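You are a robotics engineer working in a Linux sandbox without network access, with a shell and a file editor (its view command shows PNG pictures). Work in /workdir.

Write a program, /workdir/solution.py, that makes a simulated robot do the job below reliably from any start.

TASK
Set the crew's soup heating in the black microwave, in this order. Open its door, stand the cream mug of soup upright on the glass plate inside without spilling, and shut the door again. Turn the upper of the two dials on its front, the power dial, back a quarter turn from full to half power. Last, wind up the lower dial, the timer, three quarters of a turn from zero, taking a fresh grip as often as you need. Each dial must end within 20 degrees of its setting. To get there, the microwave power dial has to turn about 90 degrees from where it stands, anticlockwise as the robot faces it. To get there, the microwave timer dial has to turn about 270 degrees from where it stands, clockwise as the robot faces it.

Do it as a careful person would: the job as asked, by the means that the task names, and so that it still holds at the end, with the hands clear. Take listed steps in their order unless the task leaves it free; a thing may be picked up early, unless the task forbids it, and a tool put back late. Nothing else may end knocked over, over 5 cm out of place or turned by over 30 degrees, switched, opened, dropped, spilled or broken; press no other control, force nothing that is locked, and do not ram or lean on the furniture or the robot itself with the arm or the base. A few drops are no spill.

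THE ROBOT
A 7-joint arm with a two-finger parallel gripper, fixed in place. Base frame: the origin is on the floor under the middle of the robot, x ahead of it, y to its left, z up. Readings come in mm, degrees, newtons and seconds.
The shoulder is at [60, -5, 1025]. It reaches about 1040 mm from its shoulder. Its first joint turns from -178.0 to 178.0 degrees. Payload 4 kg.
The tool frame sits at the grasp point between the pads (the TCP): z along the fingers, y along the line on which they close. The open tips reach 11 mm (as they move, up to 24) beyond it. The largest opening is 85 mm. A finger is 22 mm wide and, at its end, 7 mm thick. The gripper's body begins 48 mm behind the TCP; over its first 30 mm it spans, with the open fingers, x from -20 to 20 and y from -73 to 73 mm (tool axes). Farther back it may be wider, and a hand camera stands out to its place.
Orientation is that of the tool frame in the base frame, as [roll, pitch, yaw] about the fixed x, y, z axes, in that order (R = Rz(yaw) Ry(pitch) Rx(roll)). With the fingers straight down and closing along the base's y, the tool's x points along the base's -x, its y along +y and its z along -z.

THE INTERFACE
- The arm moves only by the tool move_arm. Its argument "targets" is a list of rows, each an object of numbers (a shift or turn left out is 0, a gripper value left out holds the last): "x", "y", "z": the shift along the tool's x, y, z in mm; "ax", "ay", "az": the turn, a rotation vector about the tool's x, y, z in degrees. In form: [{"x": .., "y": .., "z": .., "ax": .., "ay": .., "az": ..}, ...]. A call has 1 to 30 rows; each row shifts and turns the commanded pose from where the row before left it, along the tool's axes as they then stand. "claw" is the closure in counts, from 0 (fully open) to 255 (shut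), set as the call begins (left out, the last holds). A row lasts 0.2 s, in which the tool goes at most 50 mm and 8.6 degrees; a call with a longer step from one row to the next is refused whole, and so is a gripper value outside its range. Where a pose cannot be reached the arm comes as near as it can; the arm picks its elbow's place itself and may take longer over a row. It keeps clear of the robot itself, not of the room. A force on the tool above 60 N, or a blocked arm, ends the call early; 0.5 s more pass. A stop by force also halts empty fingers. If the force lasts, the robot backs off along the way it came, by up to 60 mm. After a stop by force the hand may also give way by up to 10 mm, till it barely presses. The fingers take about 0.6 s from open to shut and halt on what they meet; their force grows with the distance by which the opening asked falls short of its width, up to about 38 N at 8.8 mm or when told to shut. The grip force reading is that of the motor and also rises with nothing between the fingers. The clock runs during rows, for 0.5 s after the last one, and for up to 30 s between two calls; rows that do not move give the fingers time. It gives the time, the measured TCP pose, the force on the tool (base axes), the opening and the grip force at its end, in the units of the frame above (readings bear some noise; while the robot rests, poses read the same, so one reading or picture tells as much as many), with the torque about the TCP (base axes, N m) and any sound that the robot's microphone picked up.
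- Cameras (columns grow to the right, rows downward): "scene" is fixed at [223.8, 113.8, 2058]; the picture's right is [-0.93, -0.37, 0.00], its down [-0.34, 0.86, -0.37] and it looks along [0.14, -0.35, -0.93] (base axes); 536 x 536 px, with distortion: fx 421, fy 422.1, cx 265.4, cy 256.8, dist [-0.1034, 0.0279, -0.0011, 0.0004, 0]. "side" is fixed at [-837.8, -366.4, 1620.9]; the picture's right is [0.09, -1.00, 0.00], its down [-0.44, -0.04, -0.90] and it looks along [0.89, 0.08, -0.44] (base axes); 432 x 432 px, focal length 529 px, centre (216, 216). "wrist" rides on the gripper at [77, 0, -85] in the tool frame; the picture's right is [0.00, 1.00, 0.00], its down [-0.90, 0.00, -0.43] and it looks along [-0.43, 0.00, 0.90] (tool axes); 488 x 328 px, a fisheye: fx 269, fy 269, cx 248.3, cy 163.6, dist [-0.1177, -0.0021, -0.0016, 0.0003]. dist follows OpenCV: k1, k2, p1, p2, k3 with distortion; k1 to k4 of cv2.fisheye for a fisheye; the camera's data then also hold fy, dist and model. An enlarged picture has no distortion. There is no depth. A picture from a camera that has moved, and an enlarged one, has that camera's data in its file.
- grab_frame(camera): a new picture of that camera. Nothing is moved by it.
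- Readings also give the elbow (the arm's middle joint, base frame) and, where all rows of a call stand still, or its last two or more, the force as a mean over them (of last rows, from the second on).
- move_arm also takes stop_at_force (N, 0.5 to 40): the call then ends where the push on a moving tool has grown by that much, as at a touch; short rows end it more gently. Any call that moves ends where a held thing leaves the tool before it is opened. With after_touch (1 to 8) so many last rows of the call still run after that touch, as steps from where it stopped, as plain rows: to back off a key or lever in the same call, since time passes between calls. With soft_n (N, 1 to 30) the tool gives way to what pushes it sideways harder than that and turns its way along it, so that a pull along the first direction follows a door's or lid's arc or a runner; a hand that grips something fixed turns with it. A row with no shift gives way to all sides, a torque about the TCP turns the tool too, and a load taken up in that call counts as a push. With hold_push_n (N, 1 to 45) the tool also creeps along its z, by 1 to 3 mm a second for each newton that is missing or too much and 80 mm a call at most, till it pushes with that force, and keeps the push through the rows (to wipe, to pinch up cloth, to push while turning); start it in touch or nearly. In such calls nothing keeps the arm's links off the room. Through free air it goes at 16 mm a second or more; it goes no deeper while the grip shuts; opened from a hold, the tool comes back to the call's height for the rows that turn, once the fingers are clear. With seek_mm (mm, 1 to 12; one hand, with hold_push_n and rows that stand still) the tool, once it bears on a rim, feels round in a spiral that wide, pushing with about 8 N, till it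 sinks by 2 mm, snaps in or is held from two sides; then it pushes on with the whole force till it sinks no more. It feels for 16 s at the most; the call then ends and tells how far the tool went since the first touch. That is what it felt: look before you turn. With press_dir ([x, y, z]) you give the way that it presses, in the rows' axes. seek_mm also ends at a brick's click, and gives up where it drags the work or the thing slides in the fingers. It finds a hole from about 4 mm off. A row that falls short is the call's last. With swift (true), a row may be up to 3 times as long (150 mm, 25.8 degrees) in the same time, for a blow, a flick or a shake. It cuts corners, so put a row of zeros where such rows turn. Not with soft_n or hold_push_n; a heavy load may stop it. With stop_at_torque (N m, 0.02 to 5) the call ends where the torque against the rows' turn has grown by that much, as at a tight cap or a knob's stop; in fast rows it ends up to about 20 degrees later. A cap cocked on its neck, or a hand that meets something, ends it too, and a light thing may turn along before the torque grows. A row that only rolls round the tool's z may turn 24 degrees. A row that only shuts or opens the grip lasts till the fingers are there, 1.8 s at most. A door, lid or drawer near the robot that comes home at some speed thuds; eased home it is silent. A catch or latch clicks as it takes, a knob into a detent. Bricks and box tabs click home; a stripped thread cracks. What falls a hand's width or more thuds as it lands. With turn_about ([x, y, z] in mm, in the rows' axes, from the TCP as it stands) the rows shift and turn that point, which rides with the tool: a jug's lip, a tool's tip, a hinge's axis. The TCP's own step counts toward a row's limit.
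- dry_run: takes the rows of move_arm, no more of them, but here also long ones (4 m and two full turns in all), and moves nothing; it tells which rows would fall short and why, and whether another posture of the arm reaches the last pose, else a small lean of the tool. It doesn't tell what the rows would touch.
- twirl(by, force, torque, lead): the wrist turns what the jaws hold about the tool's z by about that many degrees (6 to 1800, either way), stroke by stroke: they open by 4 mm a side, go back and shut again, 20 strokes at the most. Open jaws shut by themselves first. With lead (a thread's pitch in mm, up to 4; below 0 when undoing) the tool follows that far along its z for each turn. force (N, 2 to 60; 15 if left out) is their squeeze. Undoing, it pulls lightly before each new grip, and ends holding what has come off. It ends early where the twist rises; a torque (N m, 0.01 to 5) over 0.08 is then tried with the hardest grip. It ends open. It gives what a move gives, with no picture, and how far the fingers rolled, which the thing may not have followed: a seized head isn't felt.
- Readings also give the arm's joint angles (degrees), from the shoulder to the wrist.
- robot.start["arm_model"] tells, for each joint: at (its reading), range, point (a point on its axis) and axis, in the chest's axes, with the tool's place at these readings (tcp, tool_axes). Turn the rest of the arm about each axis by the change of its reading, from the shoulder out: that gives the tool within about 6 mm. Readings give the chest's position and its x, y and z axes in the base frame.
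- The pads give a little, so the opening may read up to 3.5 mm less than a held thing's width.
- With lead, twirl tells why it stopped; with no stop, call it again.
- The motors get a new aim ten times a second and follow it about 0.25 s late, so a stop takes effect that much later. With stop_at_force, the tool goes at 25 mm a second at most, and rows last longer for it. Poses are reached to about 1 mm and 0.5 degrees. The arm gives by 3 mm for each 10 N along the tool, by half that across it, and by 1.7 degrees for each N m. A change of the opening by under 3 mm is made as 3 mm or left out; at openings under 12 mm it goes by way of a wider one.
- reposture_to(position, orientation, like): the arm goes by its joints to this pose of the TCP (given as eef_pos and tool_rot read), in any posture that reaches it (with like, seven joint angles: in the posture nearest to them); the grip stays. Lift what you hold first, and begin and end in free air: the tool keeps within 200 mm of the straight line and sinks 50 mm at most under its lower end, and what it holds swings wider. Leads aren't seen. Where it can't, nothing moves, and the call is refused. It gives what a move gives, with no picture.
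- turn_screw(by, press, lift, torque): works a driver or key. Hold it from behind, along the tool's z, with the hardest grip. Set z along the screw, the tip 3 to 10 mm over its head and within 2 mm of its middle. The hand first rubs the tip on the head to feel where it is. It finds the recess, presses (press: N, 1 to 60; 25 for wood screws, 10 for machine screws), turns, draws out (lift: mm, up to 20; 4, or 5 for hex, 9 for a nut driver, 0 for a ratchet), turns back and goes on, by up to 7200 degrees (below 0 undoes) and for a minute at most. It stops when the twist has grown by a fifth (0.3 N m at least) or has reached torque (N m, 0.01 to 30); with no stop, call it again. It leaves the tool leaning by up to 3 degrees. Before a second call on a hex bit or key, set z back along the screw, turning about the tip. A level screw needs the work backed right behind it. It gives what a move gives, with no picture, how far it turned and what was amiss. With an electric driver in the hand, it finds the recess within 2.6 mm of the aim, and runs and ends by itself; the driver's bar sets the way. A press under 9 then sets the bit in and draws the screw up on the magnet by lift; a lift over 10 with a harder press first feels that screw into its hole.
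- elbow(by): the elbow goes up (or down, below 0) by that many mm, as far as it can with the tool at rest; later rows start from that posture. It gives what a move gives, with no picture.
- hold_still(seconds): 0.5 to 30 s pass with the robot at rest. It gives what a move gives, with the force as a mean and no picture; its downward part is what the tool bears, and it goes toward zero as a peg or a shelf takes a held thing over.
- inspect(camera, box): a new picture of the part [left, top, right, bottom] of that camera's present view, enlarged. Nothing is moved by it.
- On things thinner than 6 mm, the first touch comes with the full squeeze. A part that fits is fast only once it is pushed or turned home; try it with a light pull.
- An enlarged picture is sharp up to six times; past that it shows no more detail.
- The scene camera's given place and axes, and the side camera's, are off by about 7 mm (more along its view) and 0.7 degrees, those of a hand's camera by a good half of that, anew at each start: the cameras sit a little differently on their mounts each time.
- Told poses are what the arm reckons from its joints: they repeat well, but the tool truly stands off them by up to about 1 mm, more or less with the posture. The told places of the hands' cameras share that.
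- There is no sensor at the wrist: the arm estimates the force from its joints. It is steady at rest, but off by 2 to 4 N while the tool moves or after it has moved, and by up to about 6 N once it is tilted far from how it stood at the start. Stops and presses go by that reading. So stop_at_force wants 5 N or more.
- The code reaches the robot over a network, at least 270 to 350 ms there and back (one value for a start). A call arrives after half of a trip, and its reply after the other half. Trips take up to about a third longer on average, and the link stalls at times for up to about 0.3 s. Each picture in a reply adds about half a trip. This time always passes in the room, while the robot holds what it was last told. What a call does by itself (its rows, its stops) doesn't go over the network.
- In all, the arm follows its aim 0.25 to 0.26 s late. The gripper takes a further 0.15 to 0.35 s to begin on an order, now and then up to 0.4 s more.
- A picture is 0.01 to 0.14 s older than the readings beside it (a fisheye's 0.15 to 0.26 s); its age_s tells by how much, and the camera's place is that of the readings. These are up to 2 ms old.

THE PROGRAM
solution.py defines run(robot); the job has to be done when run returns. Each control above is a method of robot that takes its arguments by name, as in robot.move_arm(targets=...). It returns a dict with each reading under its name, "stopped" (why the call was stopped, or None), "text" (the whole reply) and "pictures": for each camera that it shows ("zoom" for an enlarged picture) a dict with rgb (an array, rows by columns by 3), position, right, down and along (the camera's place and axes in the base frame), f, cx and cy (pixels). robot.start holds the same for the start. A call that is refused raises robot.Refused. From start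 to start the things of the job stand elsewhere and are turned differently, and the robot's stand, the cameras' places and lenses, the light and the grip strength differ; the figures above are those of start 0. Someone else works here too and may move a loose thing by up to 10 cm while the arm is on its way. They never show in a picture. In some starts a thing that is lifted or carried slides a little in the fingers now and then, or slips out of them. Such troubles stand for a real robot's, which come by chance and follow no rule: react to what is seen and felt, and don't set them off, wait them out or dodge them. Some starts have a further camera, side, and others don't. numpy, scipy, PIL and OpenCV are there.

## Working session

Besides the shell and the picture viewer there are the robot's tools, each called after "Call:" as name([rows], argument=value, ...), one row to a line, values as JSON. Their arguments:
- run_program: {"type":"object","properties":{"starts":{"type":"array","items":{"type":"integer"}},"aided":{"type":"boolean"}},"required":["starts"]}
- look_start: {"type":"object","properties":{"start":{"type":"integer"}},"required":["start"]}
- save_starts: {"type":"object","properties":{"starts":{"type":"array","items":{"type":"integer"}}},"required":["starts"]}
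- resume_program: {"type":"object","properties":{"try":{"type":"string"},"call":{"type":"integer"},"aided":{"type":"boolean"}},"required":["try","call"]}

Start 0 reads:
t: 0.0
eef_pos: [342.4, -155.8, 1215.6]
tool_rot: [180.0, 0.0, -180.0]
contact_force: [0.0, 0.0, 0.0]
moment: [0.0, 0.0, 0.0]
opening: 85.1
finger_force: 0.1
joint angles: [-3.6, 2.0, 27.1, 73.5, -1.0, 104.7, -149.5]
elbow: [77.2, -7.0, 1445.0]
chest position: [0.2, 0.1, 1024.8]
chest axes: [[1.0, -0.0002, 0.0], [0.0002, 1.0, 0.0], [0.0, 0.0, 1.0]]
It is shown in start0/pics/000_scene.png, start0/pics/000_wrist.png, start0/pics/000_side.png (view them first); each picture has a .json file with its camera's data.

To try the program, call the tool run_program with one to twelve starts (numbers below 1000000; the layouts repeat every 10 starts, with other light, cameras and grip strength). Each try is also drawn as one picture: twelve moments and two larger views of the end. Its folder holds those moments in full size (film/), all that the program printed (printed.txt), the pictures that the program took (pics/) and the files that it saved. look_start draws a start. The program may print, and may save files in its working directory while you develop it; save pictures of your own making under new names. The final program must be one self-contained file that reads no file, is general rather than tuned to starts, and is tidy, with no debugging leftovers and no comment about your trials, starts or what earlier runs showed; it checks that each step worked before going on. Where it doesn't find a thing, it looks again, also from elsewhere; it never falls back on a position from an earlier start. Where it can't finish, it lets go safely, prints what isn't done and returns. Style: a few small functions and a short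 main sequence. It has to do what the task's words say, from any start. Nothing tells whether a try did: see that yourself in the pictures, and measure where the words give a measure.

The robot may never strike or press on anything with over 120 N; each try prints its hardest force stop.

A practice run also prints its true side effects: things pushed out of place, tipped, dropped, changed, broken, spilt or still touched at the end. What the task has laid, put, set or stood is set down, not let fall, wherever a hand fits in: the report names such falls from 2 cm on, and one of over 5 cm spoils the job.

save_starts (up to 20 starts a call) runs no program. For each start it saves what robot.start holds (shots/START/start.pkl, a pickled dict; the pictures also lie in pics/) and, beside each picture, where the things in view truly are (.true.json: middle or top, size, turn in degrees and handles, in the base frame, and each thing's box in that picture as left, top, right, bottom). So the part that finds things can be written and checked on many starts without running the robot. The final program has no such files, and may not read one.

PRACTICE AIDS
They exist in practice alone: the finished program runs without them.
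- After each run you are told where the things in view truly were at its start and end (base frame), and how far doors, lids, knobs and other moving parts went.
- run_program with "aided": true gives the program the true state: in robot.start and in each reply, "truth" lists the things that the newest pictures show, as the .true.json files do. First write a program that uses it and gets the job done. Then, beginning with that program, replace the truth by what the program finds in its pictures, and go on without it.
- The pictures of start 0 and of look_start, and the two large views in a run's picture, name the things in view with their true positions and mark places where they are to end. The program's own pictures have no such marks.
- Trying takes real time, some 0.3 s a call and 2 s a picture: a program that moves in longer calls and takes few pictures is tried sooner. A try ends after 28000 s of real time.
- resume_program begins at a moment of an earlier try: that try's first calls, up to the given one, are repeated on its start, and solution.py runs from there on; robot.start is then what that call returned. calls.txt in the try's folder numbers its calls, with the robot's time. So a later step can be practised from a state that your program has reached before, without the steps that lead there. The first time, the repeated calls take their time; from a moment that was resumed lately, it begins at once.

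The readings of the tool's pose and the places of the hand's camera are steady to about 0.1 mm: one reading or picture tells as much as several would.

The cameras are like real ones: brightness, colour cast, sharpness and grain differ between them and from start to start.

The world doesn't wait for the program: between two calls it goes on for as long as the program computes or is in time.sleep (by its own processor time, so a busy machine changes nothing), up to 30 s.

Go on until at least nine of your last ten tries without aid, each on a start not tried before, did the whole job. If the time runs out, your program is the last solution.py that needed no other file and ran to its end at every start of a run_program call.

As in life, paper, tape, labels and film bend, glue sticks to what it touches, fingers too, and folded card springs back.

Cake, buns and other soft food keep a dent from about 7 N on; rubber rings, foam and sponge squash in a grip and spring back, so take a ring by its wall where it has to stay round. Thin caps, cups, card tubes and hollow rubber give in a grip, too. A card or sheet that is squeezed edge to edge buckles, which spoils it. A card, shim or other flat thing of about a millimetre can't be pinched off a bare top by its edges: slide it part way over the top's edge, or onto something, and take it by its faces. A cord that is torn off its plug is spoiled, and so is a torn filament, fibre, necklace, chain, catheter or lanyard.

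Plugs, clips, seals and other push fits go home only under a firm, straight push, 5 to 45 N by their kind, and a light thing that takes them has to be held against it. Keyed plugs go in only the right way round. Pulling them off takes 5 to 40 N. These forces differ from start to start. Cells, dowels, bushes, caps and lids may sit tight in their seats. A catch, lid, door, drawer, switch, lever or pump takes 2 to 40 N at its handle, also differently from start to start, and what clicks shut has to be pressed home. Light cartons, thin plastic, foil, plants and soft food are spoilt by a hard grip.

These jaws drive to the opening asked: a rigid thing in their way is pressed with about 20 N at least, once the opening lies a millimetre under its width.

```bash
cd /workdir; ls -laR . | head -50; cat start0/pics/*.json; nproc; free -g; python3 -c "import cv2, scipy, numpy; print(cv2.__version__, scipy.__version__, numpy.__version__)"; python3 --version
```

```text
.:
total 16
drwxr-xr-x  4 agent agent 4096 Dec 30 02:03 .
drwxr-xr-x 22 root  root  4096 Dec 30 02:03 ..
drwxr-xr-x  2 agent agent 4096 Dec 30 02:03 pics
drwxr-xr-x  3 agent agent 4096 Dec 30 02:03 start0

./pics:
total 8
drwxr-xr-x 2 agent agent 4096 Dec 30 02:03 .
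drwxr-xr-x 4 agent agent 4096 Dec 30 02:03 ..

./start0:
total 12
drwxr-xr-x 3 agent agent 4096 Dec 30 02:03 .
drwxr-xr-x 4 agent agent 4096 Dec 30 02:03 ..
drwxr-xr-x 2 agent agent 4096 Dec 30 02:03 pics

./start0/pics:
total 1000
drwxr-xr-x 2 agent agent   4096 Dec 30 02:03 .
drwxr-xr-x 3 agent agent   4096 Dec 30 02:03 ..
-rw-r--r-- 1 agent agent    275 Jan  1  1970 000_scene.json
-rw-r--r-- 1 agent agent 458914 Jan  1  1970 000_scene.png
-rw-r--r-- 1 agent agent    198 Jan  1  1970 000_side.json
-rw-r--r-- 1 agent agent 292475 Jan  1  1970 000_side.png
-rw-r--r-- 1 agent agent    271 Jan  1  1970 000_wrist.json
-rw-r--r-- 1 agent agent 243995 Jan  1  1970 000_wrist.png
{"position": [223.8, 113.8, 2058.0], "right": [-0.9306, -0.3661, 0.0], "down": [-0.3398, 0.8638, -0.3721], "along": [0.1362, -0.3463, -0.9282], "f": 421.0, "cx": 265.4, "cy": 256.8, "fy": 422.1, "dist": [-0.1034, 0.0279, -0.0011, 0.0004, 0], "model": "radial", "age_s": 0.02}{"position": [-837.8, -366.4, 1620.9], "right": [0.0864, -0.9963, 0.0], "down": [-0.4401, -0.0382, -0.8971], "along": [0.8938, 0.0775, -0.4418], "f": 528.9, "cx": 216.0, "cy": 216.0, "age_s": 0.041}{"position": [266.0, -155.9, 1299.3], "right": [0.001, 1.0, 0.0008], "down": [0.9029, -0.0012, 0.4299], "along": [0.4299, 0.0002, -0.9029], "f": 269.0, "cx": 248.3, "cy": 163.6, "fy": 269.0, "dist": [-0.1177, -0.0021, -0.0016, 0.0003], "model": "fisheye", "age_s": 0.222}2
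               total        used        free      shared  buff/cache   available
Mem:               3           0           3           0           0           3
Swap:              0           0           0
4.12.0 1.16.1 2.3.5
Python 3.13.15
```

View /workdir/start0/pics/000_scene.png

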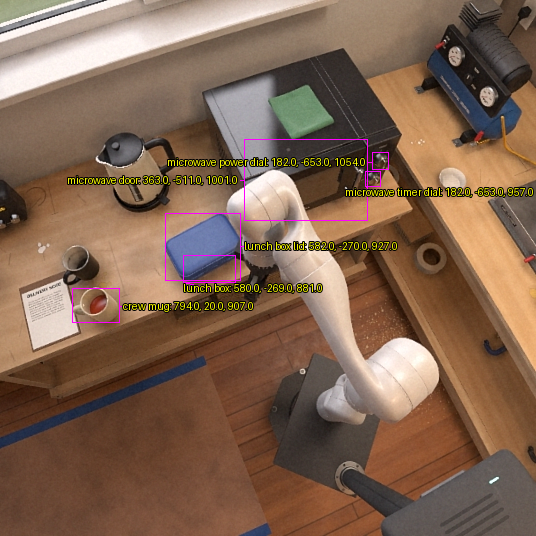

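View /workdir/start0/pics/000_wrist.png

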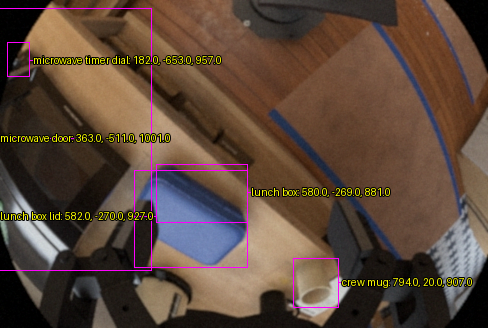

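View /workdir/start0/pics/000_side.png

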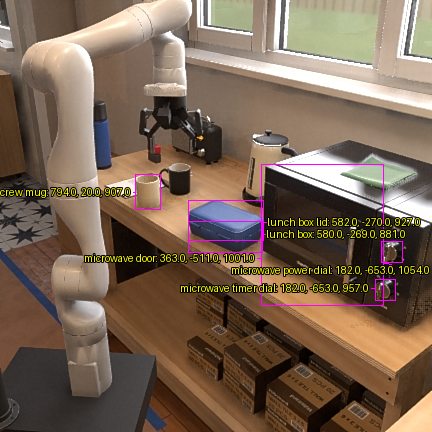

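Call:
save_starts(starts=[0,1,2,3,4,5,6,7,8,9,10,11,12,13,14,15,16,17,18,19])

```text
shots/0: start.pkl, pics/000_scene.true.json, pics/000_wrist.true.json, pics/000_side.true.json
shots/1: start.pkl, pics/000_scene.true.json, pics/000_wrist.true.json, pics/000_side.true.json
shots/2: start.pkl, pics/000_scene.true.json, pics/000_wrist.true.json, pics/000_side.true.json
shots/3: start.pkl, pics/000_scene.true.json, pics/000_wrist.true.json, pics/000_side.true.json
shots/4: start.pkl, pics/000_scene.true.json, pics/000_wrist.true.json, pics/000_side.true.json
shots/5: start.pkl, pics/000_scene.true.json, pics/000_wrist.true.json, pics/000_side.true.json
shots/6: start.pkl, pics/000_scene.true.json, pics/000_wrist.true.json, pics/000_side.true.json
shots/7: start.pkl, pics/000_scene.true.json, pics/000_wrist.true.json, pics/000_side.true.json
shots/8: start.pkl, pics/000_scene.true.json, pics/000_wrist.true.json, pics/000_side.true.json
shots/9: start.pkl, pics/000_scene.true.json, pics/000_wrist.true.json, pics/000_side.true.json
shots/10: start.pkl, pics/000_scene.true.json, pics/000_wrist.true.json, pics/000_side.true.json
shots/11: start.pkl, pics/000_scene.true.json, pics/000_wrist.true.json, pics/000_side.true.json
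shots/12: start.pkl, pics/000_scene.true.json, pics/000_wrist.true.json, pics/000_side.true.json
shots/13: start.pkl, pics/000_scene.true.json, pics/000_wrist.true.json, pics/000_side.true.json
shots/14: start.pkl, pics/000_scene.true.json, pics/000_wrist.true.json, pics/000_side.true.json
shots/15: start.pkl, pics/000_scene.true.json, pics/000_wrist.true.json, pics/000_side.true.json
shots/16: start.pkl, pics/000_scene.true.json, pics/000_wrist.true.json, pics/000_side.true.json
shots/17: start.pkl, pics/000_scene.true.json, pics/000_wrist.true.json, pics/000_side.true.json
shots/18: start.pkl, pics/000_scene.true.json, pics/000_wrist.true.json, pics/000_side.true.json
shots/19: start.pkl, pics/000_scene.true.json, pics/000_wrist.true.json, pics/000_side.true.json
```

```bash
cd /workdir; ls shots/0 shots/0/pics; cat shots/0/pics/000_scene.true.json; echo; python3 -c "
import pickle
s=pickle.load(open('shots/0/start.pkl','rb'))
for k,v in s.items():
    if k=='pictures':
        for c,p in v.items():
            print(c,{a:(b if a!='rgb' else b.shape) for a,b in p.items()})
    else: print(k,':',v)
"
```

```text
shots/0:
pics
start.pkl

shots/0/pics:
000_scene.json
000_scene.png
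000_scene.true.json
000_side.json
000_side.png
000_side.true.json
000_wrist.json
000_wrist.png
000_wrist.true.json
{"time_s": 0.0, "things": [{"name": "microwave door", "centre": [363.0, -511.0, 1001.0], "handles": [[224.0, -576.0, 1001.0]], "moves": "turns", "axis": [0.0, 0.0, -1.0], "pivot": [475.0, -379.0, 995.0], "now": 0.0, "shut_open": [0.0, 100.0], "box": [244, 139, 367, 220]}, {"name": "crew mug", "centre": [794.0, 20.0, 907.0], "size": [116.0, 78.0, 95.0], "yaw": 37.0, "tilt": 0, "foot_top_z": [860.0, 955.0], "handles": [[837.0, 52.0, 915.0]], "box": [72, 288, 119, 322]}, {"name": "microwave power dial", "centre": [182.0, -653.0, 1054.0], "handles": [[181.0, -653.0, 1054.0]], "moves": "turns", "axis": [0.71, -0.71, 0.0], "pivot": [191.0, -663.0, 1054.0], "now": 180.0, "shut_open": [0.0, 180.0], "box": [372, 152, 388, 169]}, {"name": "microwave timer dial", "centre": [182.0, -653.0, 957.0], "handles": [[181.0, -653.0, 957.0]], "moves": "turns", "axis": [0.71, -0.71, 0.0], "pivot": [191.0, -663.0, 957.0], "now": 0.0, "shut_open": [0.0, 300.0], "box": [365, 171, 380, 186]}, {"name": "lunch box lid", "centre": [582.0, -270.0, 927.0], "handles": [[637.0, -312.0, 910.0]], "moves": "turns", "axis": [-0.6, -0.8, 0.0], "pivot": [523.0, -226.0, 904.0], "now": -0.0, "shut_open": [0.0, 105.0], "box": [165, 213, 240, 280]}, {"name": "lunch box", "centre": [580.0, -269.0, 881.0], "size": [210.0, 138.0, 43.0], "yaw": 53.0, "tilt": 0, "foot_top_z": [860.0, 903.0], "box": [183, 255, 235, 282]}]}
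stopped : None
text : t: 0.0
eef_pos: [342.4, -155.8, 1215.6]
tool_rot: [180.0, 0.0, -180.0]
contact_force: [0.0, 0.0, 0.0]
moment: [0.0, 0.0, 0.0]
opening: 85.1
finger_force: 0.1
joint angles: [-3.6, 2.0, 27.1, 73.5, -1.0, 104.7, -149.5]
elbow: [77.2, -7.0, 1445.0]
chest position: [0.2, 0.1, 1024.8]
chest axes: [[1.0, -0.0002, 0.0], [0.0002, 1.0, 0.0], [0.0, 0.0, 1.0]]
t : 0.0
eef_pos : [342.4, -155.8, 1215.6]
tool_rot : [180.0, 0.0, -180.0]
contact_force : [0.0, 0.0, 0.0]
moment : [0.0, 0.0, 0.0]
opening : 85.1
finger_force : 0.1
joint angles : [-3.6, 2.0, 27.1, 73.5, -1.0, 104.7, -149.5]
elbow : [77.2, -7.0, 1445.0]
chest position : [0.2, 0.1, 1024.8]
chest axes : [[1.0, -0.0002, 0.0], [0.0002, 1.0, 0.0], [0.0, 0.0, 1.0]]
scene {'position': array([ 223.8,  113.8, 2058. ]), 'right': array([-0.9306, -0.3661,  0.    ]), 'down': array([-0.3398,  0.8638, -0.3721]), 'along': array([ 0.1362, -0.3463, -0.9282]), 'f': 421.0, 'cx': 265.4, 'cy': 256.8, 'fy': 422.1, 'dist': array([-0.1034,  0.0279, -0.0011,  0.0004,  0.    ]), 'model': 'radial', 'age_s': 0.02, 'rgb': (536, 536, 3)}
wrist {'position': array([ 266. , -155.9, 1299.3]), 'right': array([1.e-03, 1.e+00, 8.e-04]), 'down': array([ 0.9029, -0.0012,  0.4299]), 'along': array([ 4.299e-01,  2.000e-04, -9.029e-01]), 'f': 269.0, 'cx': 248.3, 'cy': 163.6, 'fy': 269.0, 'dist': array([-0.1177, -0.0021, -0.0016,  0.0003]), 'model': 'fisheye', 'age_s': 0.222, 'rgb': (328, 488, 3)}
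side {'position': array([-837.8, -366.4, 1620.9]), 'right': array([ 0.0864, -0.9963,  0.    ]), 'down': array([-0.4401, -0.0382, -0.8971]), 'along': array([ 0.8938,  0.0775, -0.4418]), 'f': 528.9, 'cx': 216.0, 'cy': 216.0, 'age_s': 0.041, 'rgb': (432, 432, 3)}
arm_model : {'at': [-3.65, 1.99, 27.11, 73.48, -0.96, 104.74, -149.51], 'range': [[-175.0, 175.0], [-126.0, 126.0], [-175.0, 175.0], [2.0, 145.0], [-175.0, 175.0], [-117.0, 117.0], [-175.0, 175.0]], 'point': [[60.0, 0.0, -128.4], [59.7, -5.4, 0.0], [66.5, -12.2, 210.3], [77.1, -7.2, 420.4], [254.0, -104.0, 473.4], [342.4, -155.8, 500.3], [342.5, -155.6, 332.9]], 'axis': [[0.0, 0.0, 1.0], [0.0636, 0.998, 0.0], [-0.0346, 0.0022, -0.9994], [0.5111, 0.8594, -0.0158], [-0.8332, 0.4909, -0.2545], [0.5075, 0.8617, 0.0005], [-0.0003, -0.0004, 1.0]], 'slides': [False, False, False, False, False, False, False], 'tcp': [342.5, -155.6, 190.8], 'tool_axes': [[-1.0, 0.0001, -0.0003], [0.0001, 1.0, 0.0004], [0.0003, 0.0004, -1.0]]}
```

```bash
cd /workdir; cat > summ.py <<'E'
import pickle, json, numpy as np, glob, sys
def truth(i):
    T={}
    for f in glob.glob(f'shots/{i}/pics/*.true.json'):
        for t in json.load(open(f))['things']: T[t['name']]=t
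    return T
if __name__=='__main__':
  for i in range(20):
    s=pickle.load(open(f'shots/{i}/start.pkl','rb'))
    T=truth(i)
    print('---',i,list(s['pictures']), s['eef_pos'], s['tool_rot'], s['chest position'], s['arm_model']['point'][1], s['pictures']['scene']['position'], s['pictures']['scene']['f'], s['pictures']['scene']['rgb'].shape,s['pictures']['wrist']['rgb'].shape,s['pictures']['wrist']['f'])
    for n,t in T.items():
        print('   ',n,{k:v for k,v in t.items() if k not in('name','box','moves','tilt')})
E
python3 summ.py
```

```text
--- 0 ['scene', 'wrist', 'side'] [342.4, -155.8, 1215.6] [180.0, 0.0, -180.0] [0.2, 0.1, 1024.8] [59.7, -5.4, 0.0] [ 223.8  113.8 2058. ] 421.0 (536, 536, 3) (328, 488, 3) 269.0
    microwave door {'centre': [363.0, -511.0, 1001.0], 'handles': [[224.0, -576.0, 1001.0]], 'axis': [0.0, 0.0, -1.0], 'pivot': [475.0, -379.0, 995.0], 'now': 0.0, 'shut_open': [0.0, 100.0]}
    crew mug {'centre': [794.0, 20.0, 907.0], 'size': [116.0, 78.0, 95.0], 'yaw': 37.0, 'foot_top_z': [860.0, 955.0], 'handles': [[837.0, 52.0, 915.0]]}
    microwave power dial {'centre': [182.0, -653.0, 1054.0], 'handles': [[181.0, -653.0, 1054.0]], 'axis': [0.71, -0.71, 0.0], 'pivot': [191.0, -663.0, 1054.0], 'now': 180.0, 'shut_open': [0.0, 180.0]}
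    microwave timer dial {'centre': [182.0, -653.0, 957.0], 'handles': [[181.0, -653.0, 957.0]], 'axis': [0.71, -0.71, 0.0], 'pivot': [191.0, -663.0, 957.0], 'now': 0.0, 'shut_open': [0.0, 300.0]}
    lunch box lid {'centre': [582.0, -270.0, 927.0], 'handles': [[637.0, -312.0, 910.0]], 'axis': [-0.6, -0.8, 0.0], 'pivot': [523.0, -226.0, 904.0], 'now': -0.0, 'shut_open': [0.0, 105.0]}
    lunch box {'centre': [580.0, -269.0, 881.0], 'size': [210.0, 138.0, 43.0], 'yaw': 53.0, 'foot_top_z': [860.0, 903.0]}
--- 1 ['scene', 'wrist', 'side'] [146.3, -346.3, 1200.7] [180.0, 0.0, 180.0] [0.0, -0.0, 1024.7] [55.5, -3.0, 0.0] [ 317.6 -219.2 2142.4] 423.6 (536, 536, 3) (328, 488, 3) 269.0
    microwave door {'centre': [363.0, -511.0, 1001.0], 'handles': [[224.0, -576.0, 1001.0]], 'axis': [0.0, 0.0, -1.0], 'pivot': [475.0, -379.0, 995.0], 'now': 0.0, 'shut_open': [0.0, 100.0]}
    crew mug {'centre': [824.0, 61.0, 907.0], 'size': [116.0, 78.0, 95.0], 'yaw': 43.0, 'foot_top_z': [860.0, 955.0], 'handles': [[863.0, 97.0, 915.0]]}
    microwave power dial {'centre': [182.0, -653.0, 1054.0], 'handles': [[181.0, -653.0, 1054.0]], 'axis': [0.71, -0.71, 0.0], 'pivot': [191.0, -663.0, 1054.0], 'now': 180.0, 'shut_open': [0.0, 180.0]}
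    microwave timer dial {'centre': [182.0, -653.0, 957.0], 'handles': [[181.0, -653.0, 957.0]], 'axis': [0.71, -0.71, 0.0], 'pivot': [191.0, -663.0, 957.0], 'now': 0.0, 'shut_open': [0.0, 300.0]}
    crew towel {'centre': [438.0, -665.0, 1133.0], 'corners': [[425.0, -566.0, 1131.0], [340.0, -663.0, 1131.0], [452.0, -765.0, 1131.0], [536.0, -665.0, 1131.0]], 'top_z': 1145.0, 'own_corners': [[452.0, -765.0, 1131.0], [456.0, -761.0, 1133.0], [453.0, -758.0, 1134.0], [448.0, -759.0, 1136.0]], 'lies_open': 0.27}
--- 2 ['scene', 'wrist', 'side'] [185.8, -327.4, 1164.5] [180.0, 0.0, -180.0] [-0.1, -0.2, 1024.9] [56.1, -3.7, 0.0] [ 561.7   -6.8 2079.9] 398.5 (536, 536, 3) (328, 488, 3) 269.0
    microwave door {'centre': [568.0, -404.0, 1001.0], 'handles': [[516.0, -549.0, 1001.0]], 'axis': [0.0, 0.0, -1.0], 'pivot': [554.0, -232.0, 995.0], 'now': 0.0, 'shut_open': [0.0, 100.0]}
    crew mug {'centre': [798.0, 191.0, 907.0], 'size': [116.0, 78.0, 95.0], 'yaw': -9.0, 'foot_top_z': [860.0, 955.0], 'handles': [[851.0, 182.0, 915.0]]}
    microwave power dial {'centre': [541.0, -633.0, 1054.0], 'handles': [[541.0, -633.0, 1054.0]], 'axis': [1.0, 0.0, 0.0], 'pivot': [554.0, -633.0, 1054.0], 'now': 180.0, 'shut_open': [0.0, 180.0]}
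    microwave timer dial {'centre': [541.0, -633.0, 957.0], 'handles': [[541.0, -633.0, 957.0]], 'axis': [1.0, 0.0, 0.0], 'pivot': [554.0, -633.0, 957.0], 'now': 0.0, 'shut_open': [0.0, 300.0]}
--- 3 ['scene', 'wrist', 'side'] [-22.8, -375.5, 1164.4] [-180.0, 0.0, -180.0] [-0.1, -0.3, 1024.8] [54.6, -0.4, 0.0] [  23.7 -281.4 2025.9] 465.0 (536, 536, 3) (328, 488, 3) 269.0
    microwave door {'centre': [363.0, -511.0, 1001.0], 'handles': [[224.0, -576.0, 1001.0]], 'axis': [0.0, 0.0, -1.0], 'pivot': [475.0, -379.0, 995.0], 'now': 0.0, 'shut_open': [0.0, 100.0]}
    crew mug {'centre': [696.0, -93.0, 907.0], 'size': [116.0, 78.0, 95.0], 'yaw': 3.0, 'foot_top_z': [860.0, 955.0], 'handles': [[749.0, -90.0, 915.0]]}
    microwave power dial {'centre': [182.0, -653.0, 1054.0], 'handles': [[181.0, -653.0, 1054.0]], 'axis': [0.71, -0.71, 0.0], 'pivot': [191.0, -663.0, 1054.0], 'now': 180.0, 'shut_open': [0.0, 180.0]}
    microwave timer dial {'centre': [182.0, -653.0, 957.0], 'handles': [[181.0, -653.0, 957.0]], 'axis': [0.71, -0.71, 0.0], 'pivot': [191.0, -663.0, 957.0], 'now': 0.0, 'shut_open': [0.0, 300.0]}
--- 4 ['scene', 'wrist', 'side'] [226.5, -299.9, 1164.5] [-180.0, 0.0, -180.0] [-0.1, -0.1, 1025.0] [55.3, -2.7, 0.0] [ 107.5 -145.3 2054.6] 436.9 (536, 536, 3) (328, 488, 3) 269.0
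    microwave door {'centre': [363.0, -511.0, 1001.0], 'handles': [[224.0, -576.0, 1001.0]], 'axis': [0.0, 0.0, -1.0], 'pivot': [475.0, -379.0, 995.0], 'now': 0.0, 'shut_open': [0.0, 100.0]}
    crew mug {'centre': [841.0, -163.0, 907.0], 'size': [116.0, 78.0, 95.0], 'yaw': 146.0, 'foot_top_z': [860.0, 955.0], 'handles': [[797.0, -133.0, 915.0]]}
    microwave power dial {'centre': [182.0, -653.0, 1054.0], 'handles': [[181.0, -653.0, 1054.0]], 'axis': [0.71, -0.71, 0.0], 'pivot': [191.0, -663.0, 1054.0], 'now': 180.0, 'shut_open': [0.0, 180.0]}
    microwave timer dial {'centre': [182.0, -653.0, 957.0], 'handles': [[181.0, -653.0, 957.0]], 'axis': [0.71, -0.71, 0.0], 'pivot': [191.0, -663.0, 957.0], 'now': 0.0, 'shut_open': [0.0, 300.0]}
    crew towel {'centre': [438.0, -665.0, 1133.0], 'corners': [[425.0, -566.0, 1131.0], [340.0, -663.0, 1131.0], [452.0, -765.0, 1131.0], [536.0, -665.0, 1131.0]], 'top_z': 1145.0, 'own_corners': [[452.0, -765.0, 1131.0], [456.0, -761.0, 1133.0], [453.0, -758.0, 1134.0], [448.0, -759.0, 1136.0]], 'lies_open': 0.27}
    lunch box lid {'centre': [582.0, -270.0, 927.0], 'handles': [[637.0, -312.0, 910.0]], 'axis': [-0.6, -0.8, 0.0], 'pivot': [523.0, -226.0, 904.0], 'now': -0.0, 'shut_open': [0.0, 105.0]}
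--- 5 ['scene', 'wrist', 'side'] [280.6, -250.3, 1165.2] [-179.8, 0.1, -179.9] [-0.1, -0.0, 1024.9] [56.1, -3.7, 0.0] [  83.7 -264.5 2005.8] 470.0 (536, 536, 3) (328, 488, 3) 269.0
    microwave door {'centre': [568.0, -354.0, 1001.0], 'handles': [[516.0, -499.0, 1001.0]], 'axis': [0.0, 0.0, -1.0], 'pivot': [554.0, -182.0, 995.0], 'now': 0.0, 'shut_open': [0.0, 100.0]}
    crew mug {'centre': [580.0, 179.0, 907.0], 'size': [116.0, 78.0, 95.0], 'yaw': 90.0, 'foot_top_z': [860.0, 955.0], 'handles': [[580.0, 233.0, 915.0]]}
    microwave power dial {'centre': [541.0, -583.0, 1054.0], 'handles': [[541.0, -583.0, 1054.0]], 'axis': [1.0, 0.0, 0.0], 'pivot': [554.0, -583.0, 1054.0], 'now': 180.0, 'shut_open': [0.0, 180.0]}
    microwave timer dial {'centre': [541.0, -583.0, 957.0], 'handles': [[541.0, -583.0, 957.0]], 'axis': [1.0, 0.0, 0.0], 'pivot': [554.0, -583.0, 957.0], 'now': 0.0, 'shut_open': [0.0, 300.0]}
    lunch box lid {'centre': [553.0, -29.0, 927.0], 'handles': [[621.0, -20.0, 910.0]], 'axis': [0.14, -0.99, 0.0], 'pivot': [480.0, -40.0, 904.0], 'now': -0.0, 'shut_open': [0.0, 105.0]}
--- 6 ['scene', 'wrist', 'side'] [260.2, -271.8, 1165.1] [-179.8, 0.0, -179.8] [0.0, 0.1, 1024.7] [55.8, -3.4, 0.0] [ 119.1 -282.6 2031.3] 449.4 (536, 536, 3) (328, 488, 3) 269.0
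    microwave door {'centre': [568.0, -404.0, 1001.0], 'handles': [[516.0, -549.0, 1001.0]], 'axis': [0.0, 0.0, -1.0], 'pivot': [554.0, -232.0, 995.0], 'now': 0.0, 'shut_open': [0.0, 100.0]}
    crew mug {'centre': [582.0, 192.0, 907.0], 'size': [116.0, 78.0, 95.0], 'yaw': 176.0, 'foot_top_z': [860.0, 955.0], 'handles': [[529.0, 195.0, 915.0]]}
    microwave power dial {'centre': [541.0, -633.0, 1054.0], 'handles': [[541.0, -633.0, 1054.0]], 'axis': [1.0, 0.0, 0.0], 'pivot': [554.0, -633.0, 1054.0], 'now': 180.0, 'shut_open': [0.0, 180.0]}
    microwave timer dial {'centre': [541.0, -633.0, 957.0], 'handles': [[541.0, -633.0, 957.0]], 'axis': [1.0, 0.0, 0.0], 'pivot': [554.0, -633.0, 957.0], 'now': 0.0, 'shut_open': [0.0, 300.0]}
    lunch box lid {'centre': [553.0, -79.0, 927.0], 'handles': [[621.0, -70.0, 910.0]], 'axis': [0.14, -0.99, 0.0], 'pivot': [480.0, -90.0, 904.0], 'now': -0.0, 'shut_open': [0.0, 105.0]}
--- 7 ['scene', 'wrist', 'side'] [186.3, -327.5, 1164.4] [180.0, 0.0, 180.0] [0.1, -0.1, 1024.7] [56.2, -3.8, 0.0] [ 442.5 -516.8 2061.4] 462.1 (536, 536, 3) (328, 488, 3) 269.0
    microwave door {'centre': [364.0, -510.0, 1001.0], 'handles': [[224.0, -576.0, 1001.0]], 'axis': [0.0, 0.0, -1.0], 'pivot': [475.0, -379.0, 995.0], 'now': 0.0, 'shut_open': [0.0, 100.0]}
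    crew mug {'centre': [784.0, -140.0, 907.0], 'size': [116.0, 78.0, 95.0], 'yaw': -43.0, 'foot_top_z': [860.0, 955.0], 'handles': [[823.0, -176.0, 915.0]]}
    microwave power dial {'centre': [182.0, -653.0, 1054.0], 'handles': [[182.0, -653.0, 1054.0]], 'axis': [0.71, -0.71, 0.0], 'pivot': [191.0, -663.0, 1054.0], 'now': 180.0, 'shut_open': [0.0, 180.0]}
    microwave timer dial {'centre': [182.0, -653.0, 957.0], 'handles': [[182.0, -653.0, 957.0]], 'axis': [0.71, -0.71, 0.0], 'pivot': [191.0, -663.0, 957.0], 'now': 0.0, 'shut_open': [0.0, 300.0]}
    crew towel {'centre': [438.0, -665.0, 1133.0], 'corners': [[425.0, -565.0, 1131.0], [340.0, -663.0, 1131.0], [452.0, -765.0, 1131.0], [536.0, -665.0, 1131.0]], 'top_z': 1145.0, 'own_corners': [[452.0, -765.0, 1131.0], [456.0, -761.0, 1133.0], [453.0, -758.0, 1134.0], [448.0, -759.0, 1136.0]], 'lies_open': 0.27}
--- 8 ['scene', 'wrist', 'side'] [222.5, -303.6, 1164.3] [-180.0, 0.0, -179.9] [0.1, 0.1, 1024.8] [55.3, -2.6, 0.0] [ 612.2  -73.5 2063.5] 448.6 (536, 536, 3) (328, 488, 3) 269.0
    microwave door {'centre': [618.0, -354.0, 1001.0], 'handles': [[566.0, -499.0, 1001.0]], 'axis': [0.0, 0.0, -1.0], 'pivot': [604.0, -182.0, 995.0], 'now': 0.0, 'shut_open': [0.0, 100.0]}
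    crew mug {'centre': [634.0, 177.0, 907.0], 'size': [116.0, 78.0, 95.0], 'yaw': 91.0, 'foot_top_z': [860.0, 955.0], 'handles': [[633.0, 231.0, 915.0]]}
    microwave power dial {'centre': [591.0, -583.0, 1054.0], 'handles': [[591.0, -583.0, 1054.0]], 'axis': [1.0, 0.0, 0.0], 'pivot': [604.0, -583.0, 1054.0], 'now': 180.0, 'shut_open': [0.0, 180.0]}
    microwave timer dial {'centre': [591.0, -583.0, 957.0], 'handles': [[591.0, -583.0, 957.0]], 'axis': [1.0, 0.0, 0.0], 'pivot': [604.0, -583.0, 957.0], 'now': 0.0, 'shut_open': [0.0, 300.0]}
--- 9 ['scene', 'wrist', 'side'] [139.6, -349.5, 1164.4] [180.0, 0.0, 180.0] [0.0, -0.2, 1024.7] [55.5, -3.0, 0.0] [ 397.4  198.5 2060.1] 481.9 (536, 536, 3) (328, 488, 3) 269.0
    microwave door {'centre': [364.0, -510.0, 1001.0], 'handles': [[224.0, -576.0, 1001.0]], 'axis': [0.0, 0.0, -1.0], 'pivot': [475.0, -379.0, 995.0], 'now': 0.0, 'shut_open': [0.0, 100.0]}
    crew mug {'centre': [807.0, 43.0, 907.0], 'size': [116.0, 78.0, 95.0], 'yaw': -145.0, 'foot_top_z': [860.0, 955.0], 'handles': [[763.0, 12.0, 915.0]]}
    microwave power dial {'centre': [182.0, -653.0, 1054.0], 'handles': [[182.0, -653.0, 1054.0]], 'axis': [0.71, -0.71, 0.0], 'pivot': [191.0, -663.0, 1054.0], 'now': 180.0, 'shut_open': [0.0, 180.0]}
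    microwave timer dial {'centre': [182.0, -653.0, 957.0], 'handles': [[182.0, -653.0, 957.0]], 'axis': [0.71, -0.71, 0.0], 'pivot': [191.0, -663.0, 957.0], 'now': 0.0, 'shut_open': [0.0, 300.0]}
    crew towel {'centre': [438.0, -665.0, 1133.0], 'corners': [[425.0, -565.0, 1131.0], [340.0, -663.0, 1131.0], [452.0, -765.0, 1131.0], [536.0, -665.0, 1131.0]], 'top_z': 1145.0, 'own_corners': [[452.0, -765.0, 1131.0], [456.0, -761.0, 1133.0], [453.0, -758.0, 1134.0], [448.0, -759.0, 1136.0]], 'lies_open': 0.27}
--- 10 ['scene', 'wrist', 'side'] [57.1, -371.9, 1206.3] [180.0, 0.0, 180.0] [0.1, 0.1, 1024.9] [54.8, -1.4, 0.0] [ 385.2   79.  2090.9] 509.3 (536, 536, 3) (328, 488, 3) 269.0
    microwave door {'centre': [364.0, -510.0, 1001.0], 'handles': [[224.0, -576.0, 1001.0]], 'axis': [0.0, 0.0, -1.0], 'pivot': [475.0, -379.0, 995.0], 'now': 0.0, 'shut_open': [0.0, 100.0]}
    crew mug {'centre': [794.0, 20.0, 907.0], 'size': [116.0, 78.0, 95.0], 'yaw': 37.0, 'foot_top_z': [860.0, 955.0], 'handles': [[837.0, 53.0, 915.0]]}
    microwave power dial {'centre': [182.0, -653.0, 1054.0], 'handles': [[182.0, -653.0, 1054.0]], 'axis': [0.71, -0.71, 0.0], 'pivot': [191.0, -663.0, 1054.0], 'now': 180.0, 'shut_open': [0.0, 180.0]}
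    microwave timer dial {'centre': [182.0, -653.0, 957.0], 'handles': [[182.0, -653.0, 957.0]], 'axis': [0.71, -0.71, 0.0], 'pivot': [191.0, -663.0, 957.0], 'now': 0.0, 'shut_open': [0.0, 300.0]}
--- 11 ['scene', 'wrist', 'side'] [273.0, -258.8, 1187.0] [-180.0, 0.0, 180.0] [-0.1, -0.1, 1024.8] [57.3, -4.6, 0.0] [ 133.7  -27.  2086.4] 397.3 (536, 536, 3) (328, 488, 3) 269.0
    microwave door {'centre': [364.0, -510.0, 1001.0], 'handles': [[224.0, -576.0, 1001.0]], 'axis': [0.0, 0.0, -1.0], 'pivot': [475.0, -379.0, 995.0], 'now': 0.0, 'shut_open': [0.0, 100.0]}
    crew mug {'centre': [824.0, 61.0, 907.0], 'size': [116.0, 78.0, 95.0], 'yaw': 43.0, 'foot_top_z': [860.0, 955.0], 'handles': [[863.0, 98.0, 915.0]]}
    microwave power dial {'centre': [182.0, -653.0, 1054.0], 'handles': [[182.0, -653.0, 1054.0]], 'axis': [0.71, -0.71, 0.0], 'pivot': [191.0, -663.0, 1054.0], 'now': 180.0, 'shut_open': [0.0, 180.0]}
    microwave timer dial {'centre': [182.0, -653.0, 957.0], 'handles': [[182.0, -653.0, 957.0]], 'axis': [0.71, -0.71, 0.0], 'pivot': [191.0, -663.0, 957.0], 'now': 0.0, 'shut_open': [0.0, 300.0]}
    lunch box lid {'centre': [582.0, -270.0, 927.0], 'handles': [[637.0, -312.0, 910.0]], 'axis': [-0.6, -0.8, 0.0], 'pivot': [523.0, -226.0, 904.0], 'now': -0.0, 'shut_open': [0.0, 105.0]}
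    lunch box {'centre': [580.0, -269.0, 881.0], 'size': [210.0, 138.0, 43.0], 'yaw': 53.0, 'foot_top_z': [860.0, 903.0]}
    crew towel {'centre': [438.0, -665.0, 1133.0], 'corners': [[425.0, -565.0, 1131.0], [340.0, -663.0, 1131.0], [452.0, -765.0, 1131.0], [536.0, -665.0, 1131.0]], 'top_z': 1145.0, 'own_corners': [[452.0, -765.0, 1131.0], [456.0, -761.0, 1133.0], [453.0, -758.0, 1134.0], [448.0, -759.0, 1136.0]], 'lies_open': 0.27}
--- 12 ['scene', 'wrist', 'side'] [150.1, -345.1, 1164.3] [-180.0, -0.1, 179.9] [0.0, 0.3, 1024.9] [55.7, -3.2, 0.0] [ 105.2 -223.6 2042.6] 449.8 (536, 536, 3) (328, 488, 3) 269.0
    microwave door {'centre': [568.0, -404.0, 1001.0], 'handles': [[516.0, -549.0, 1001.0]], 'axis': [0.0, 0.0, -1.0], 'pivot': [554.0, -232.0, 995.0], 'now': 0.0, 'shut_open': [0.0, 100.0]}
    crew mug {'centre': [798.0, 191.0, 907.0], 'size': [116.0, 78.0, 95.0], 'yaw': -9.0, 'foot_top_z': [860.0, 955.0], 'handles': [[851.0, 182.0, 915.0]]}
    microwave power dial {'centre': [541.0, -633.0, 1054.0], 'handles': [[541.0, -633.0, 1054.0]], 'axis': [1.0, 0.0, 0.0], 'pivot': [554.0, -633.0, 1054.0], 'now': 180.0, 'shut_open': [0.0, 180.0]}
    microwave timer dial {'centre': [541.0, -633.0, 957.0], 'handles': [[541.0, -633.0, 957.0]], 'axis': [1.0, 0.0, 0.0], 'pivot': [554.0, -633.0, 957.0], 'now': 0.0, 'shut_open': [0.0, 300.0]}
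--- 13 ['scene', 'wrist', 'side'] [360.2, -107.8, 1214.1] [179.9, -0.1, -179.9] [0.0, 0.1, 1024.9] [59.8, -5.4, 0.0] [ 121.1 -251.7 2058.4] 488.8 (536, 536, 3) (328, 488, 3) 269.0
    microwave door {'centre': [363.0, -511.0, 1001.0], 'handles': [[224.0, -576.0, 1001.0]], 'axis': [0.0, 0.0, -1.0], 'pivot': [475.0, -379.0, 995.0], 'now': 0.0, 'shut_open': [0.0, 100.0]}
    crew mug {'centre': [696.0, -93.0, 907.0], 'size': [116.0, 78.0, 95.0], 'yaw': 3.0, 'foot_top_z': [860.0, 955.0], 'handles': [[749.0, -90.0, 915.0]]}
    microwave power dial {'centre': [182.0, -653.0, 1054.0], 'handles': [[181.0, -653.0, 1054.0]], 'axis': [0.71, -0.71, 0.0], 'pivot': [191.0, -663.0, 1054.0], 'now': 180.0, 'shut_open': [0.0, 180.0]}
    microwave timer dial {'centre': [182.0, -653.0, 957.0], 'handles': [[181.0, -653.0, 957.0]], 'axis': [0.71, -0.71, 0.0], 'pivot': [191.0, -663.0, 957.0], 'now': 0.0, 'shut_open': [0.0, 300.0]}
    lunch box lid {'centre': [582.0, -270.0, 927.0], 'handles': [[637.0, -312.0, 910.0]], 'axis': [-0.6, -0.8, 0.0], 'pivot': [523.0, -226.0, 904.0], 'now': -0.0, 'shut_open': [0.0, 105.0]}
    lunch box {'centre': [580.0, -269.0, 881.0], 'size': [210.0, 138.0, 43.0], 'yaw': 53.0, 'foot_top_z': [860.0, 903.0]}
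--- 14 ['scene', 'wrist', 'side'] [346.1, -146.7, 1223.9] [179.9, 0.0, 180.0] [0.1, -0.0, 1024.7] [60.0, -5.4, 0.0] [ 250.8   86.6 2017.9] 434.5 (536, 536, 3) (328, 488, 3) 269.0
    microwave door {'centre': [363.0, -511.0, 1001.0], 'handles': [[224.0, -576.0, 1001.0]], 'axis': [0.0, 0.0, -1.0], 'pivot': [475.0, -379.0, 995.0], 'now': 0.0, 'shut_open': [0.0, 100.0]}
    crew mug {'centre': [841.0, -163.0, 907.0], 'size': [116.0, 78.0, 95.0], 'yaw': 146.0, 'foot_top_z': [860.0, 955.0], 'handles': [[797.0, -133.0, 915.0]]}
    microwave power dial {'centre': [182.0, -653.0, 1054.0], 'handles': [[181.0, -653.0, 1054.0]], 'axis': [0.71, -0.71, 0.0], 'pivot': [191.0, -663.0, 1054.0], 'now': 180.0, 'shut_open': [0.0, 180.0]}
    microwave timer dial {'centre': [182.0, -653.0, 957.0], 'handles': [[181.0, -653.0, 957.0]], 'axis': [0.71, -0.71, 0.0], 'pivot': [191.0, -663.0, 957.0], 'now': 0.0, 'shut_open': [0.0, 300.0]}
    lunch box lid {'centre': [582.0, -270.0, 927.0], 'handles': [[637.0, -312.0, 910.0]], 'axis': [-0.6, -0.8, 0.0], 'pivot': [523.0, -226.0, 904.0], 'now': -0.0, 'shut_open': [0.0, 105.0]}
    lunch box {'centre': [580.0, -269.0, 881.0], 'size': [210.0, 138.0, 43.0], 'yaw': 53.0, 'foot_top_z': [860.0, 903.0]}
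--- 15 ['scene', 'wrist', 'side'] [303.1, -222.9, 1210.1] [-180.0, 0.0, 180.0] [0.2, -0.1, 1024.9] [58.7, -5.2, 0.0] [  82.7 -253.6 2006.4] 468.4 (536, 536, 3) (328, 488, 3) 269.0
    microwave door {'centre': [568.0, -354.0, 1001.0], 'handles': [[516.0, -499.0, 1001.0]], 'axis': [0.0, 0.0, -1.0], 'pivot': [554.0, -182.0, 995.0], 'now': 0.0, 'shut_open': [0.0, 100.0]}
    crew mug {'centre': [580.0, 179.0, 907.0], 'size': [116.0, 78.0, 95.0], 'yaw': 90.0, 'foot_top_z': [860.0, 955.0], 'handles': [[580.0, 233.0, 915.0]]}
    microwave power dial {'centre': [541.0, -583.0, 1054.0], 'handles': [[541.0, -583.0, 1054.0]], 'axis': [1.0, 0.0, 0.0], 'pivot': [554.0, -583.0, 1054.0], 'now': 180.0, 'shut_open': [0.0, 180.0]}
    microwave timer dial {'centre': [541.0, -583.0, 957.0], 'handles': [[541.0, -583.0, 957.0]], 'axis': [1.0, 0.0, 0.0], 'pivot': [554.0, -583.0, 957.0], 'now': 0.0, 'shut_open': [0.0, 300.0]}
    lunch box lid {'centre': [553.0, -29.0, 927.0], 'handles': [[621.0, -20.0, 910.0]], 'axis': [0.14, -0.99, 0.0], 'pivot': [480.0, -40.0, 904.0], 'now': -0.0, 'shut_open': [0.0, 105.0]}
--- 16 ['scene', 'wrist', 'side'] [128.3, -354.3, 1164.1] [-180.0, 0.2, 179.9] [-0.1, 0.1, 1025.1] [55.4, -2.7, 0.0] [ 151.6 -160.1 2045.3] 454.7 (536, 536, 3) (328, 488, 3) 269.0
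    microwave door {'centre': [568.0, -404.0, 1001.0], 'handles': [[516.0, -549.0, 1001.0]], 'axis': [0.0, 0.0, -1.0], 'pivot': [554.0, -232.0, 995.0], 'now': 0.0, 'shut_open': [0.0, 100.0]}
    crew mug {'centre': [582.0, 192.0, 907.0], 'size': [116.0, 78.0, 95.0], 'yaw': 176.0, 'foot_top_z': [860.0, 955.0], 'handles': [[529.0, 195.0, 915.0]]}
    microwave plate {'top': [734.0, -412.0, 912.0], 'size': [197.0, 197.0], 'yaw': -90.0}
    microwave power dial {'centre': [541.0, -633.0, 1054.0], 'handles': [[541.0, -633.0, 1054.0]], 'axis': [1.0, 0.0, 0.0], 'pivot': [554.0, -633.0, 1054.0], 'now': 180.0, 'shut_open': [0.0, 180.0]}
    microwave timer dial {'centre': [541.0, -633.0, 957.0], 'handles': [[541.0, -633.0, 957.0]], 'axis': [1.0, 0.0, 0.0], 'pivot': [554.0, -633.0, 957.0], 'now': 0.0, 'shut_open': [0.0, 300.0]}
--- 17 ['scene', 'wrist', 'side'] [348.8, -138.6, 1204.9] [-180.0, -0.1, 179.9] [0.2, 0.0, 1024.8] [60.1, -5.4, 0.0] [ 261.5  -91.1 2070.6] 455.6 (536, 536, 3) (328, 488, 3) 269.0
    microwave door {'centre': [363.0, -511.0, 1001.0], 'handles': [[224.0, -576.0, 1001.0]], 'axis': [0.0, 0.0, -1.0], 'pivot': [475.0, -379.0, 995.0], 'now': 0.0, 'shut_open': [0.0, 100.0]}
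    crew mug {'centre': [784.0, -140.0, 907.0], 'size': [116.0, 78.0, 95.0], 'yaw': -43.0, 'foot_top_z': [860.0, 955.0], 'handles': [[823.0, -176.0, 915.0]]}
    microwave power dial {'centre': [182.0, -653.0, 1054.0], 'handles': [[181.0, -653.0, 1054.0]], 'axis': [0.71, -0.71, 0.0], 'pivot': [191.0, -663.0, 1054.0], 'now': 180.0, 'shut_open': [0.0, 180.0]}
    microwave timer dial {'centre': [182.0, -653.0, 957.0], 'handles': [[181.0, -653.0, 957.0]], 'axis': [0.71, -0.71, 0.0], 'pivot': [191.0, -663.0, 957.0], 'now': 0.0, 'shut_open': [0.0, 300.0]}
    lunch box lid {'centre': [582.0, -270.0, 927.0], 'handles': [[637.0, -312.0, 910.0]], 'axis': [-0.6, -0.8, 0.0], 'pivot': [523.0, -226.0, 904.0], 'now': -0.0, 'shut_open': [0.0, 105.0]}
    lunch box {'centre': [580.0, -269.0, 881.0], 'size': [210.0, 138.0, 43.0], 'yaw': 53.0, 'foot_top_z': [860.0, 903.0]}
--- 18 ['scene', 'wrist', 'side'] [349.4, -140.1, 1217.8] [-179.9, -0.1, -179.9] [0.1, -0.0, 1024.8] [60.2, -5.4, 0.0] [ 133.8 -548.8 2325.1] 659.9 (536, 536, 3) (328, 488, 3) 269.0
    microwave door {'centre': [618.0, -354.0, 1001.0], 'handles': [[566.0, -499.0, 1001.0]], 'axis': [0.0, 0.0, -1.0], 'pivot': [604.0, -182.0, 995.0], 'now': 0.0, 'shut_open': [0.0, 100.0]}
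    crew mug {'centre': [634.0, 177.0, 907.0], 'size': [116.0, 78.0, 95.0], 'yaw': 91.0, 'foot_top_z': [860.0, 955.0], 'handles': [[633.0, 231.0, 915.0]]}
    microwave power dial {'centre': [591.0, -583.0, 1054.0], 'handles': [[591.0, -583.0, 1054.0]], 'axis': [1.0, 0.0, 0.0], 'pivot': [604.0, -583.0, 1054.0], 'now': 180.0, 'shut_open': [0.0, 180.0]}
    microwave timer dial {'centre': [591.0, -583.0, 957.0], 'handles': [[591.0, -583.0, 957.0]], 'axis': [1.0, 0.0, 0.0], 'pivot': [604.0, -583.0, 957.0], 'now': 0.0, 'shut_open': [0.0, 300.0]}
    lunch box lid {'centre': [603.0, -29.0, 927.0], 'handles': [[671.0, -20.0, 910.0]], 'axis': [0.14, -0.99, 0.0], 'pivot': [530.0, -40.0, 904.0], 'now': -0.0, 'shut_open': [0.0, 105.0]}
    lunch box {'centre': [600.0, -30.0, 881.0], 'size': [210.0, 138.0, 43.0], 'yaw': 98.0, 'foot_top_z': [860.0, 903.0]}
--- 19 ['scene', 'wrist', 'side'] [158.9, -341.2, 1164.2] [-180.0, 0.0, 180.0] [-0.1, -0.1, 1025.0] [55.9, -3.5, 0.0] [ 512.  -102.2 2136.7] 384.8 (536, 536, 3) (328, 488, 3) 269.0
    microwave door {'centre': [363.0, -511.0, 1001.0], 'handles': [[224.0, -576.0, 1001.0]], 'axis': [0.0, 0.0, -1.0], 'pivot': [475.0, -379.0, 995.0], 'now': 0.0, 'shut_open': [0.0, 100.0]}
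    crew mug {'centre': [807.0, 43.0, 907.0], 'size': [116.0, 78.0, 95.0], 'yaw': -145.0, 'foot_top_z': [860.0, 955.0], 'handles': [[763.0, 12.0, 915.0]]}
    microwave power dial {'centre': [182.0, -653.0, 1054.0], 'handles': [[181.0, -653.0, 1054.0]], 'axis': [0.71, -0.71, 0.0], 'pivot': [191.0, -663.0, 1054.0], 'now': 180.0, 'shut_open': [0.0, 180.0]}
    microwave timer dial {'centre': [182.0, -653.0, 957.0], 'handles': [[181.0, -653.0, 957.0]], 'axis': [0.71, -0.71, 0.0], 'pivot': [191.0, -663.0, 957.0], 'now': 0.0, 'shut_open': [0.0, 300.0]}
    crew towel {'centre': [438.0, -665.0, 1133.0], 'corners': [[425.0, -566.0, 1131.0], [340.0, -663.0, 1131.0], [452.0, -765.0, 1131.0], [536.0, -665.0, 1131.0]], 'top_z': 1145.0, 'own_corners': [[452.0, -765.0, 1131.0], [456.0, -761.0, 1133.0], [453.0, -758.0, 1134.0], [448.0, -759.0, 1136.0]], 'lies_open': 0.27}
```

```bash
cd /workdir; mkdir -p v; python3 -c "
import pickle, numpy as np, cv2
for cam in ['scene','side','wrist']:
  for part in range(2):
    ims=[]
    for i in range(part*10,part*10+10):
        s=pickle.load(open(f'shots/{i}/start.pkl','rb'))
        im=s['pictures'][cam]['rgb'].copy()
        im=cv2.resize(im,(500,int(500*im.shape[0]/im.shape[1])),interpolation=cv2.INTER_AREA)
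        im=cv2.copyMakeBorder(im,0,max(0,(500 if cam!='wrist' else 380)-im.shape[0]),0,0,cv2.BORDER_CONSTANT)[:500]
        cv2.putText(im,str(i),(5,25),0,1,(255,255,0),2)
        ims.append(im)
    ims+= [ims[0]*0]*2
    cv2.imwrite(f'v/{cam}{part}.png',np.vstack([np.hstack(ims[k*4:k*4+4]) for k in range(3)])[...,::-1])
"
```

```text
(no output)
```

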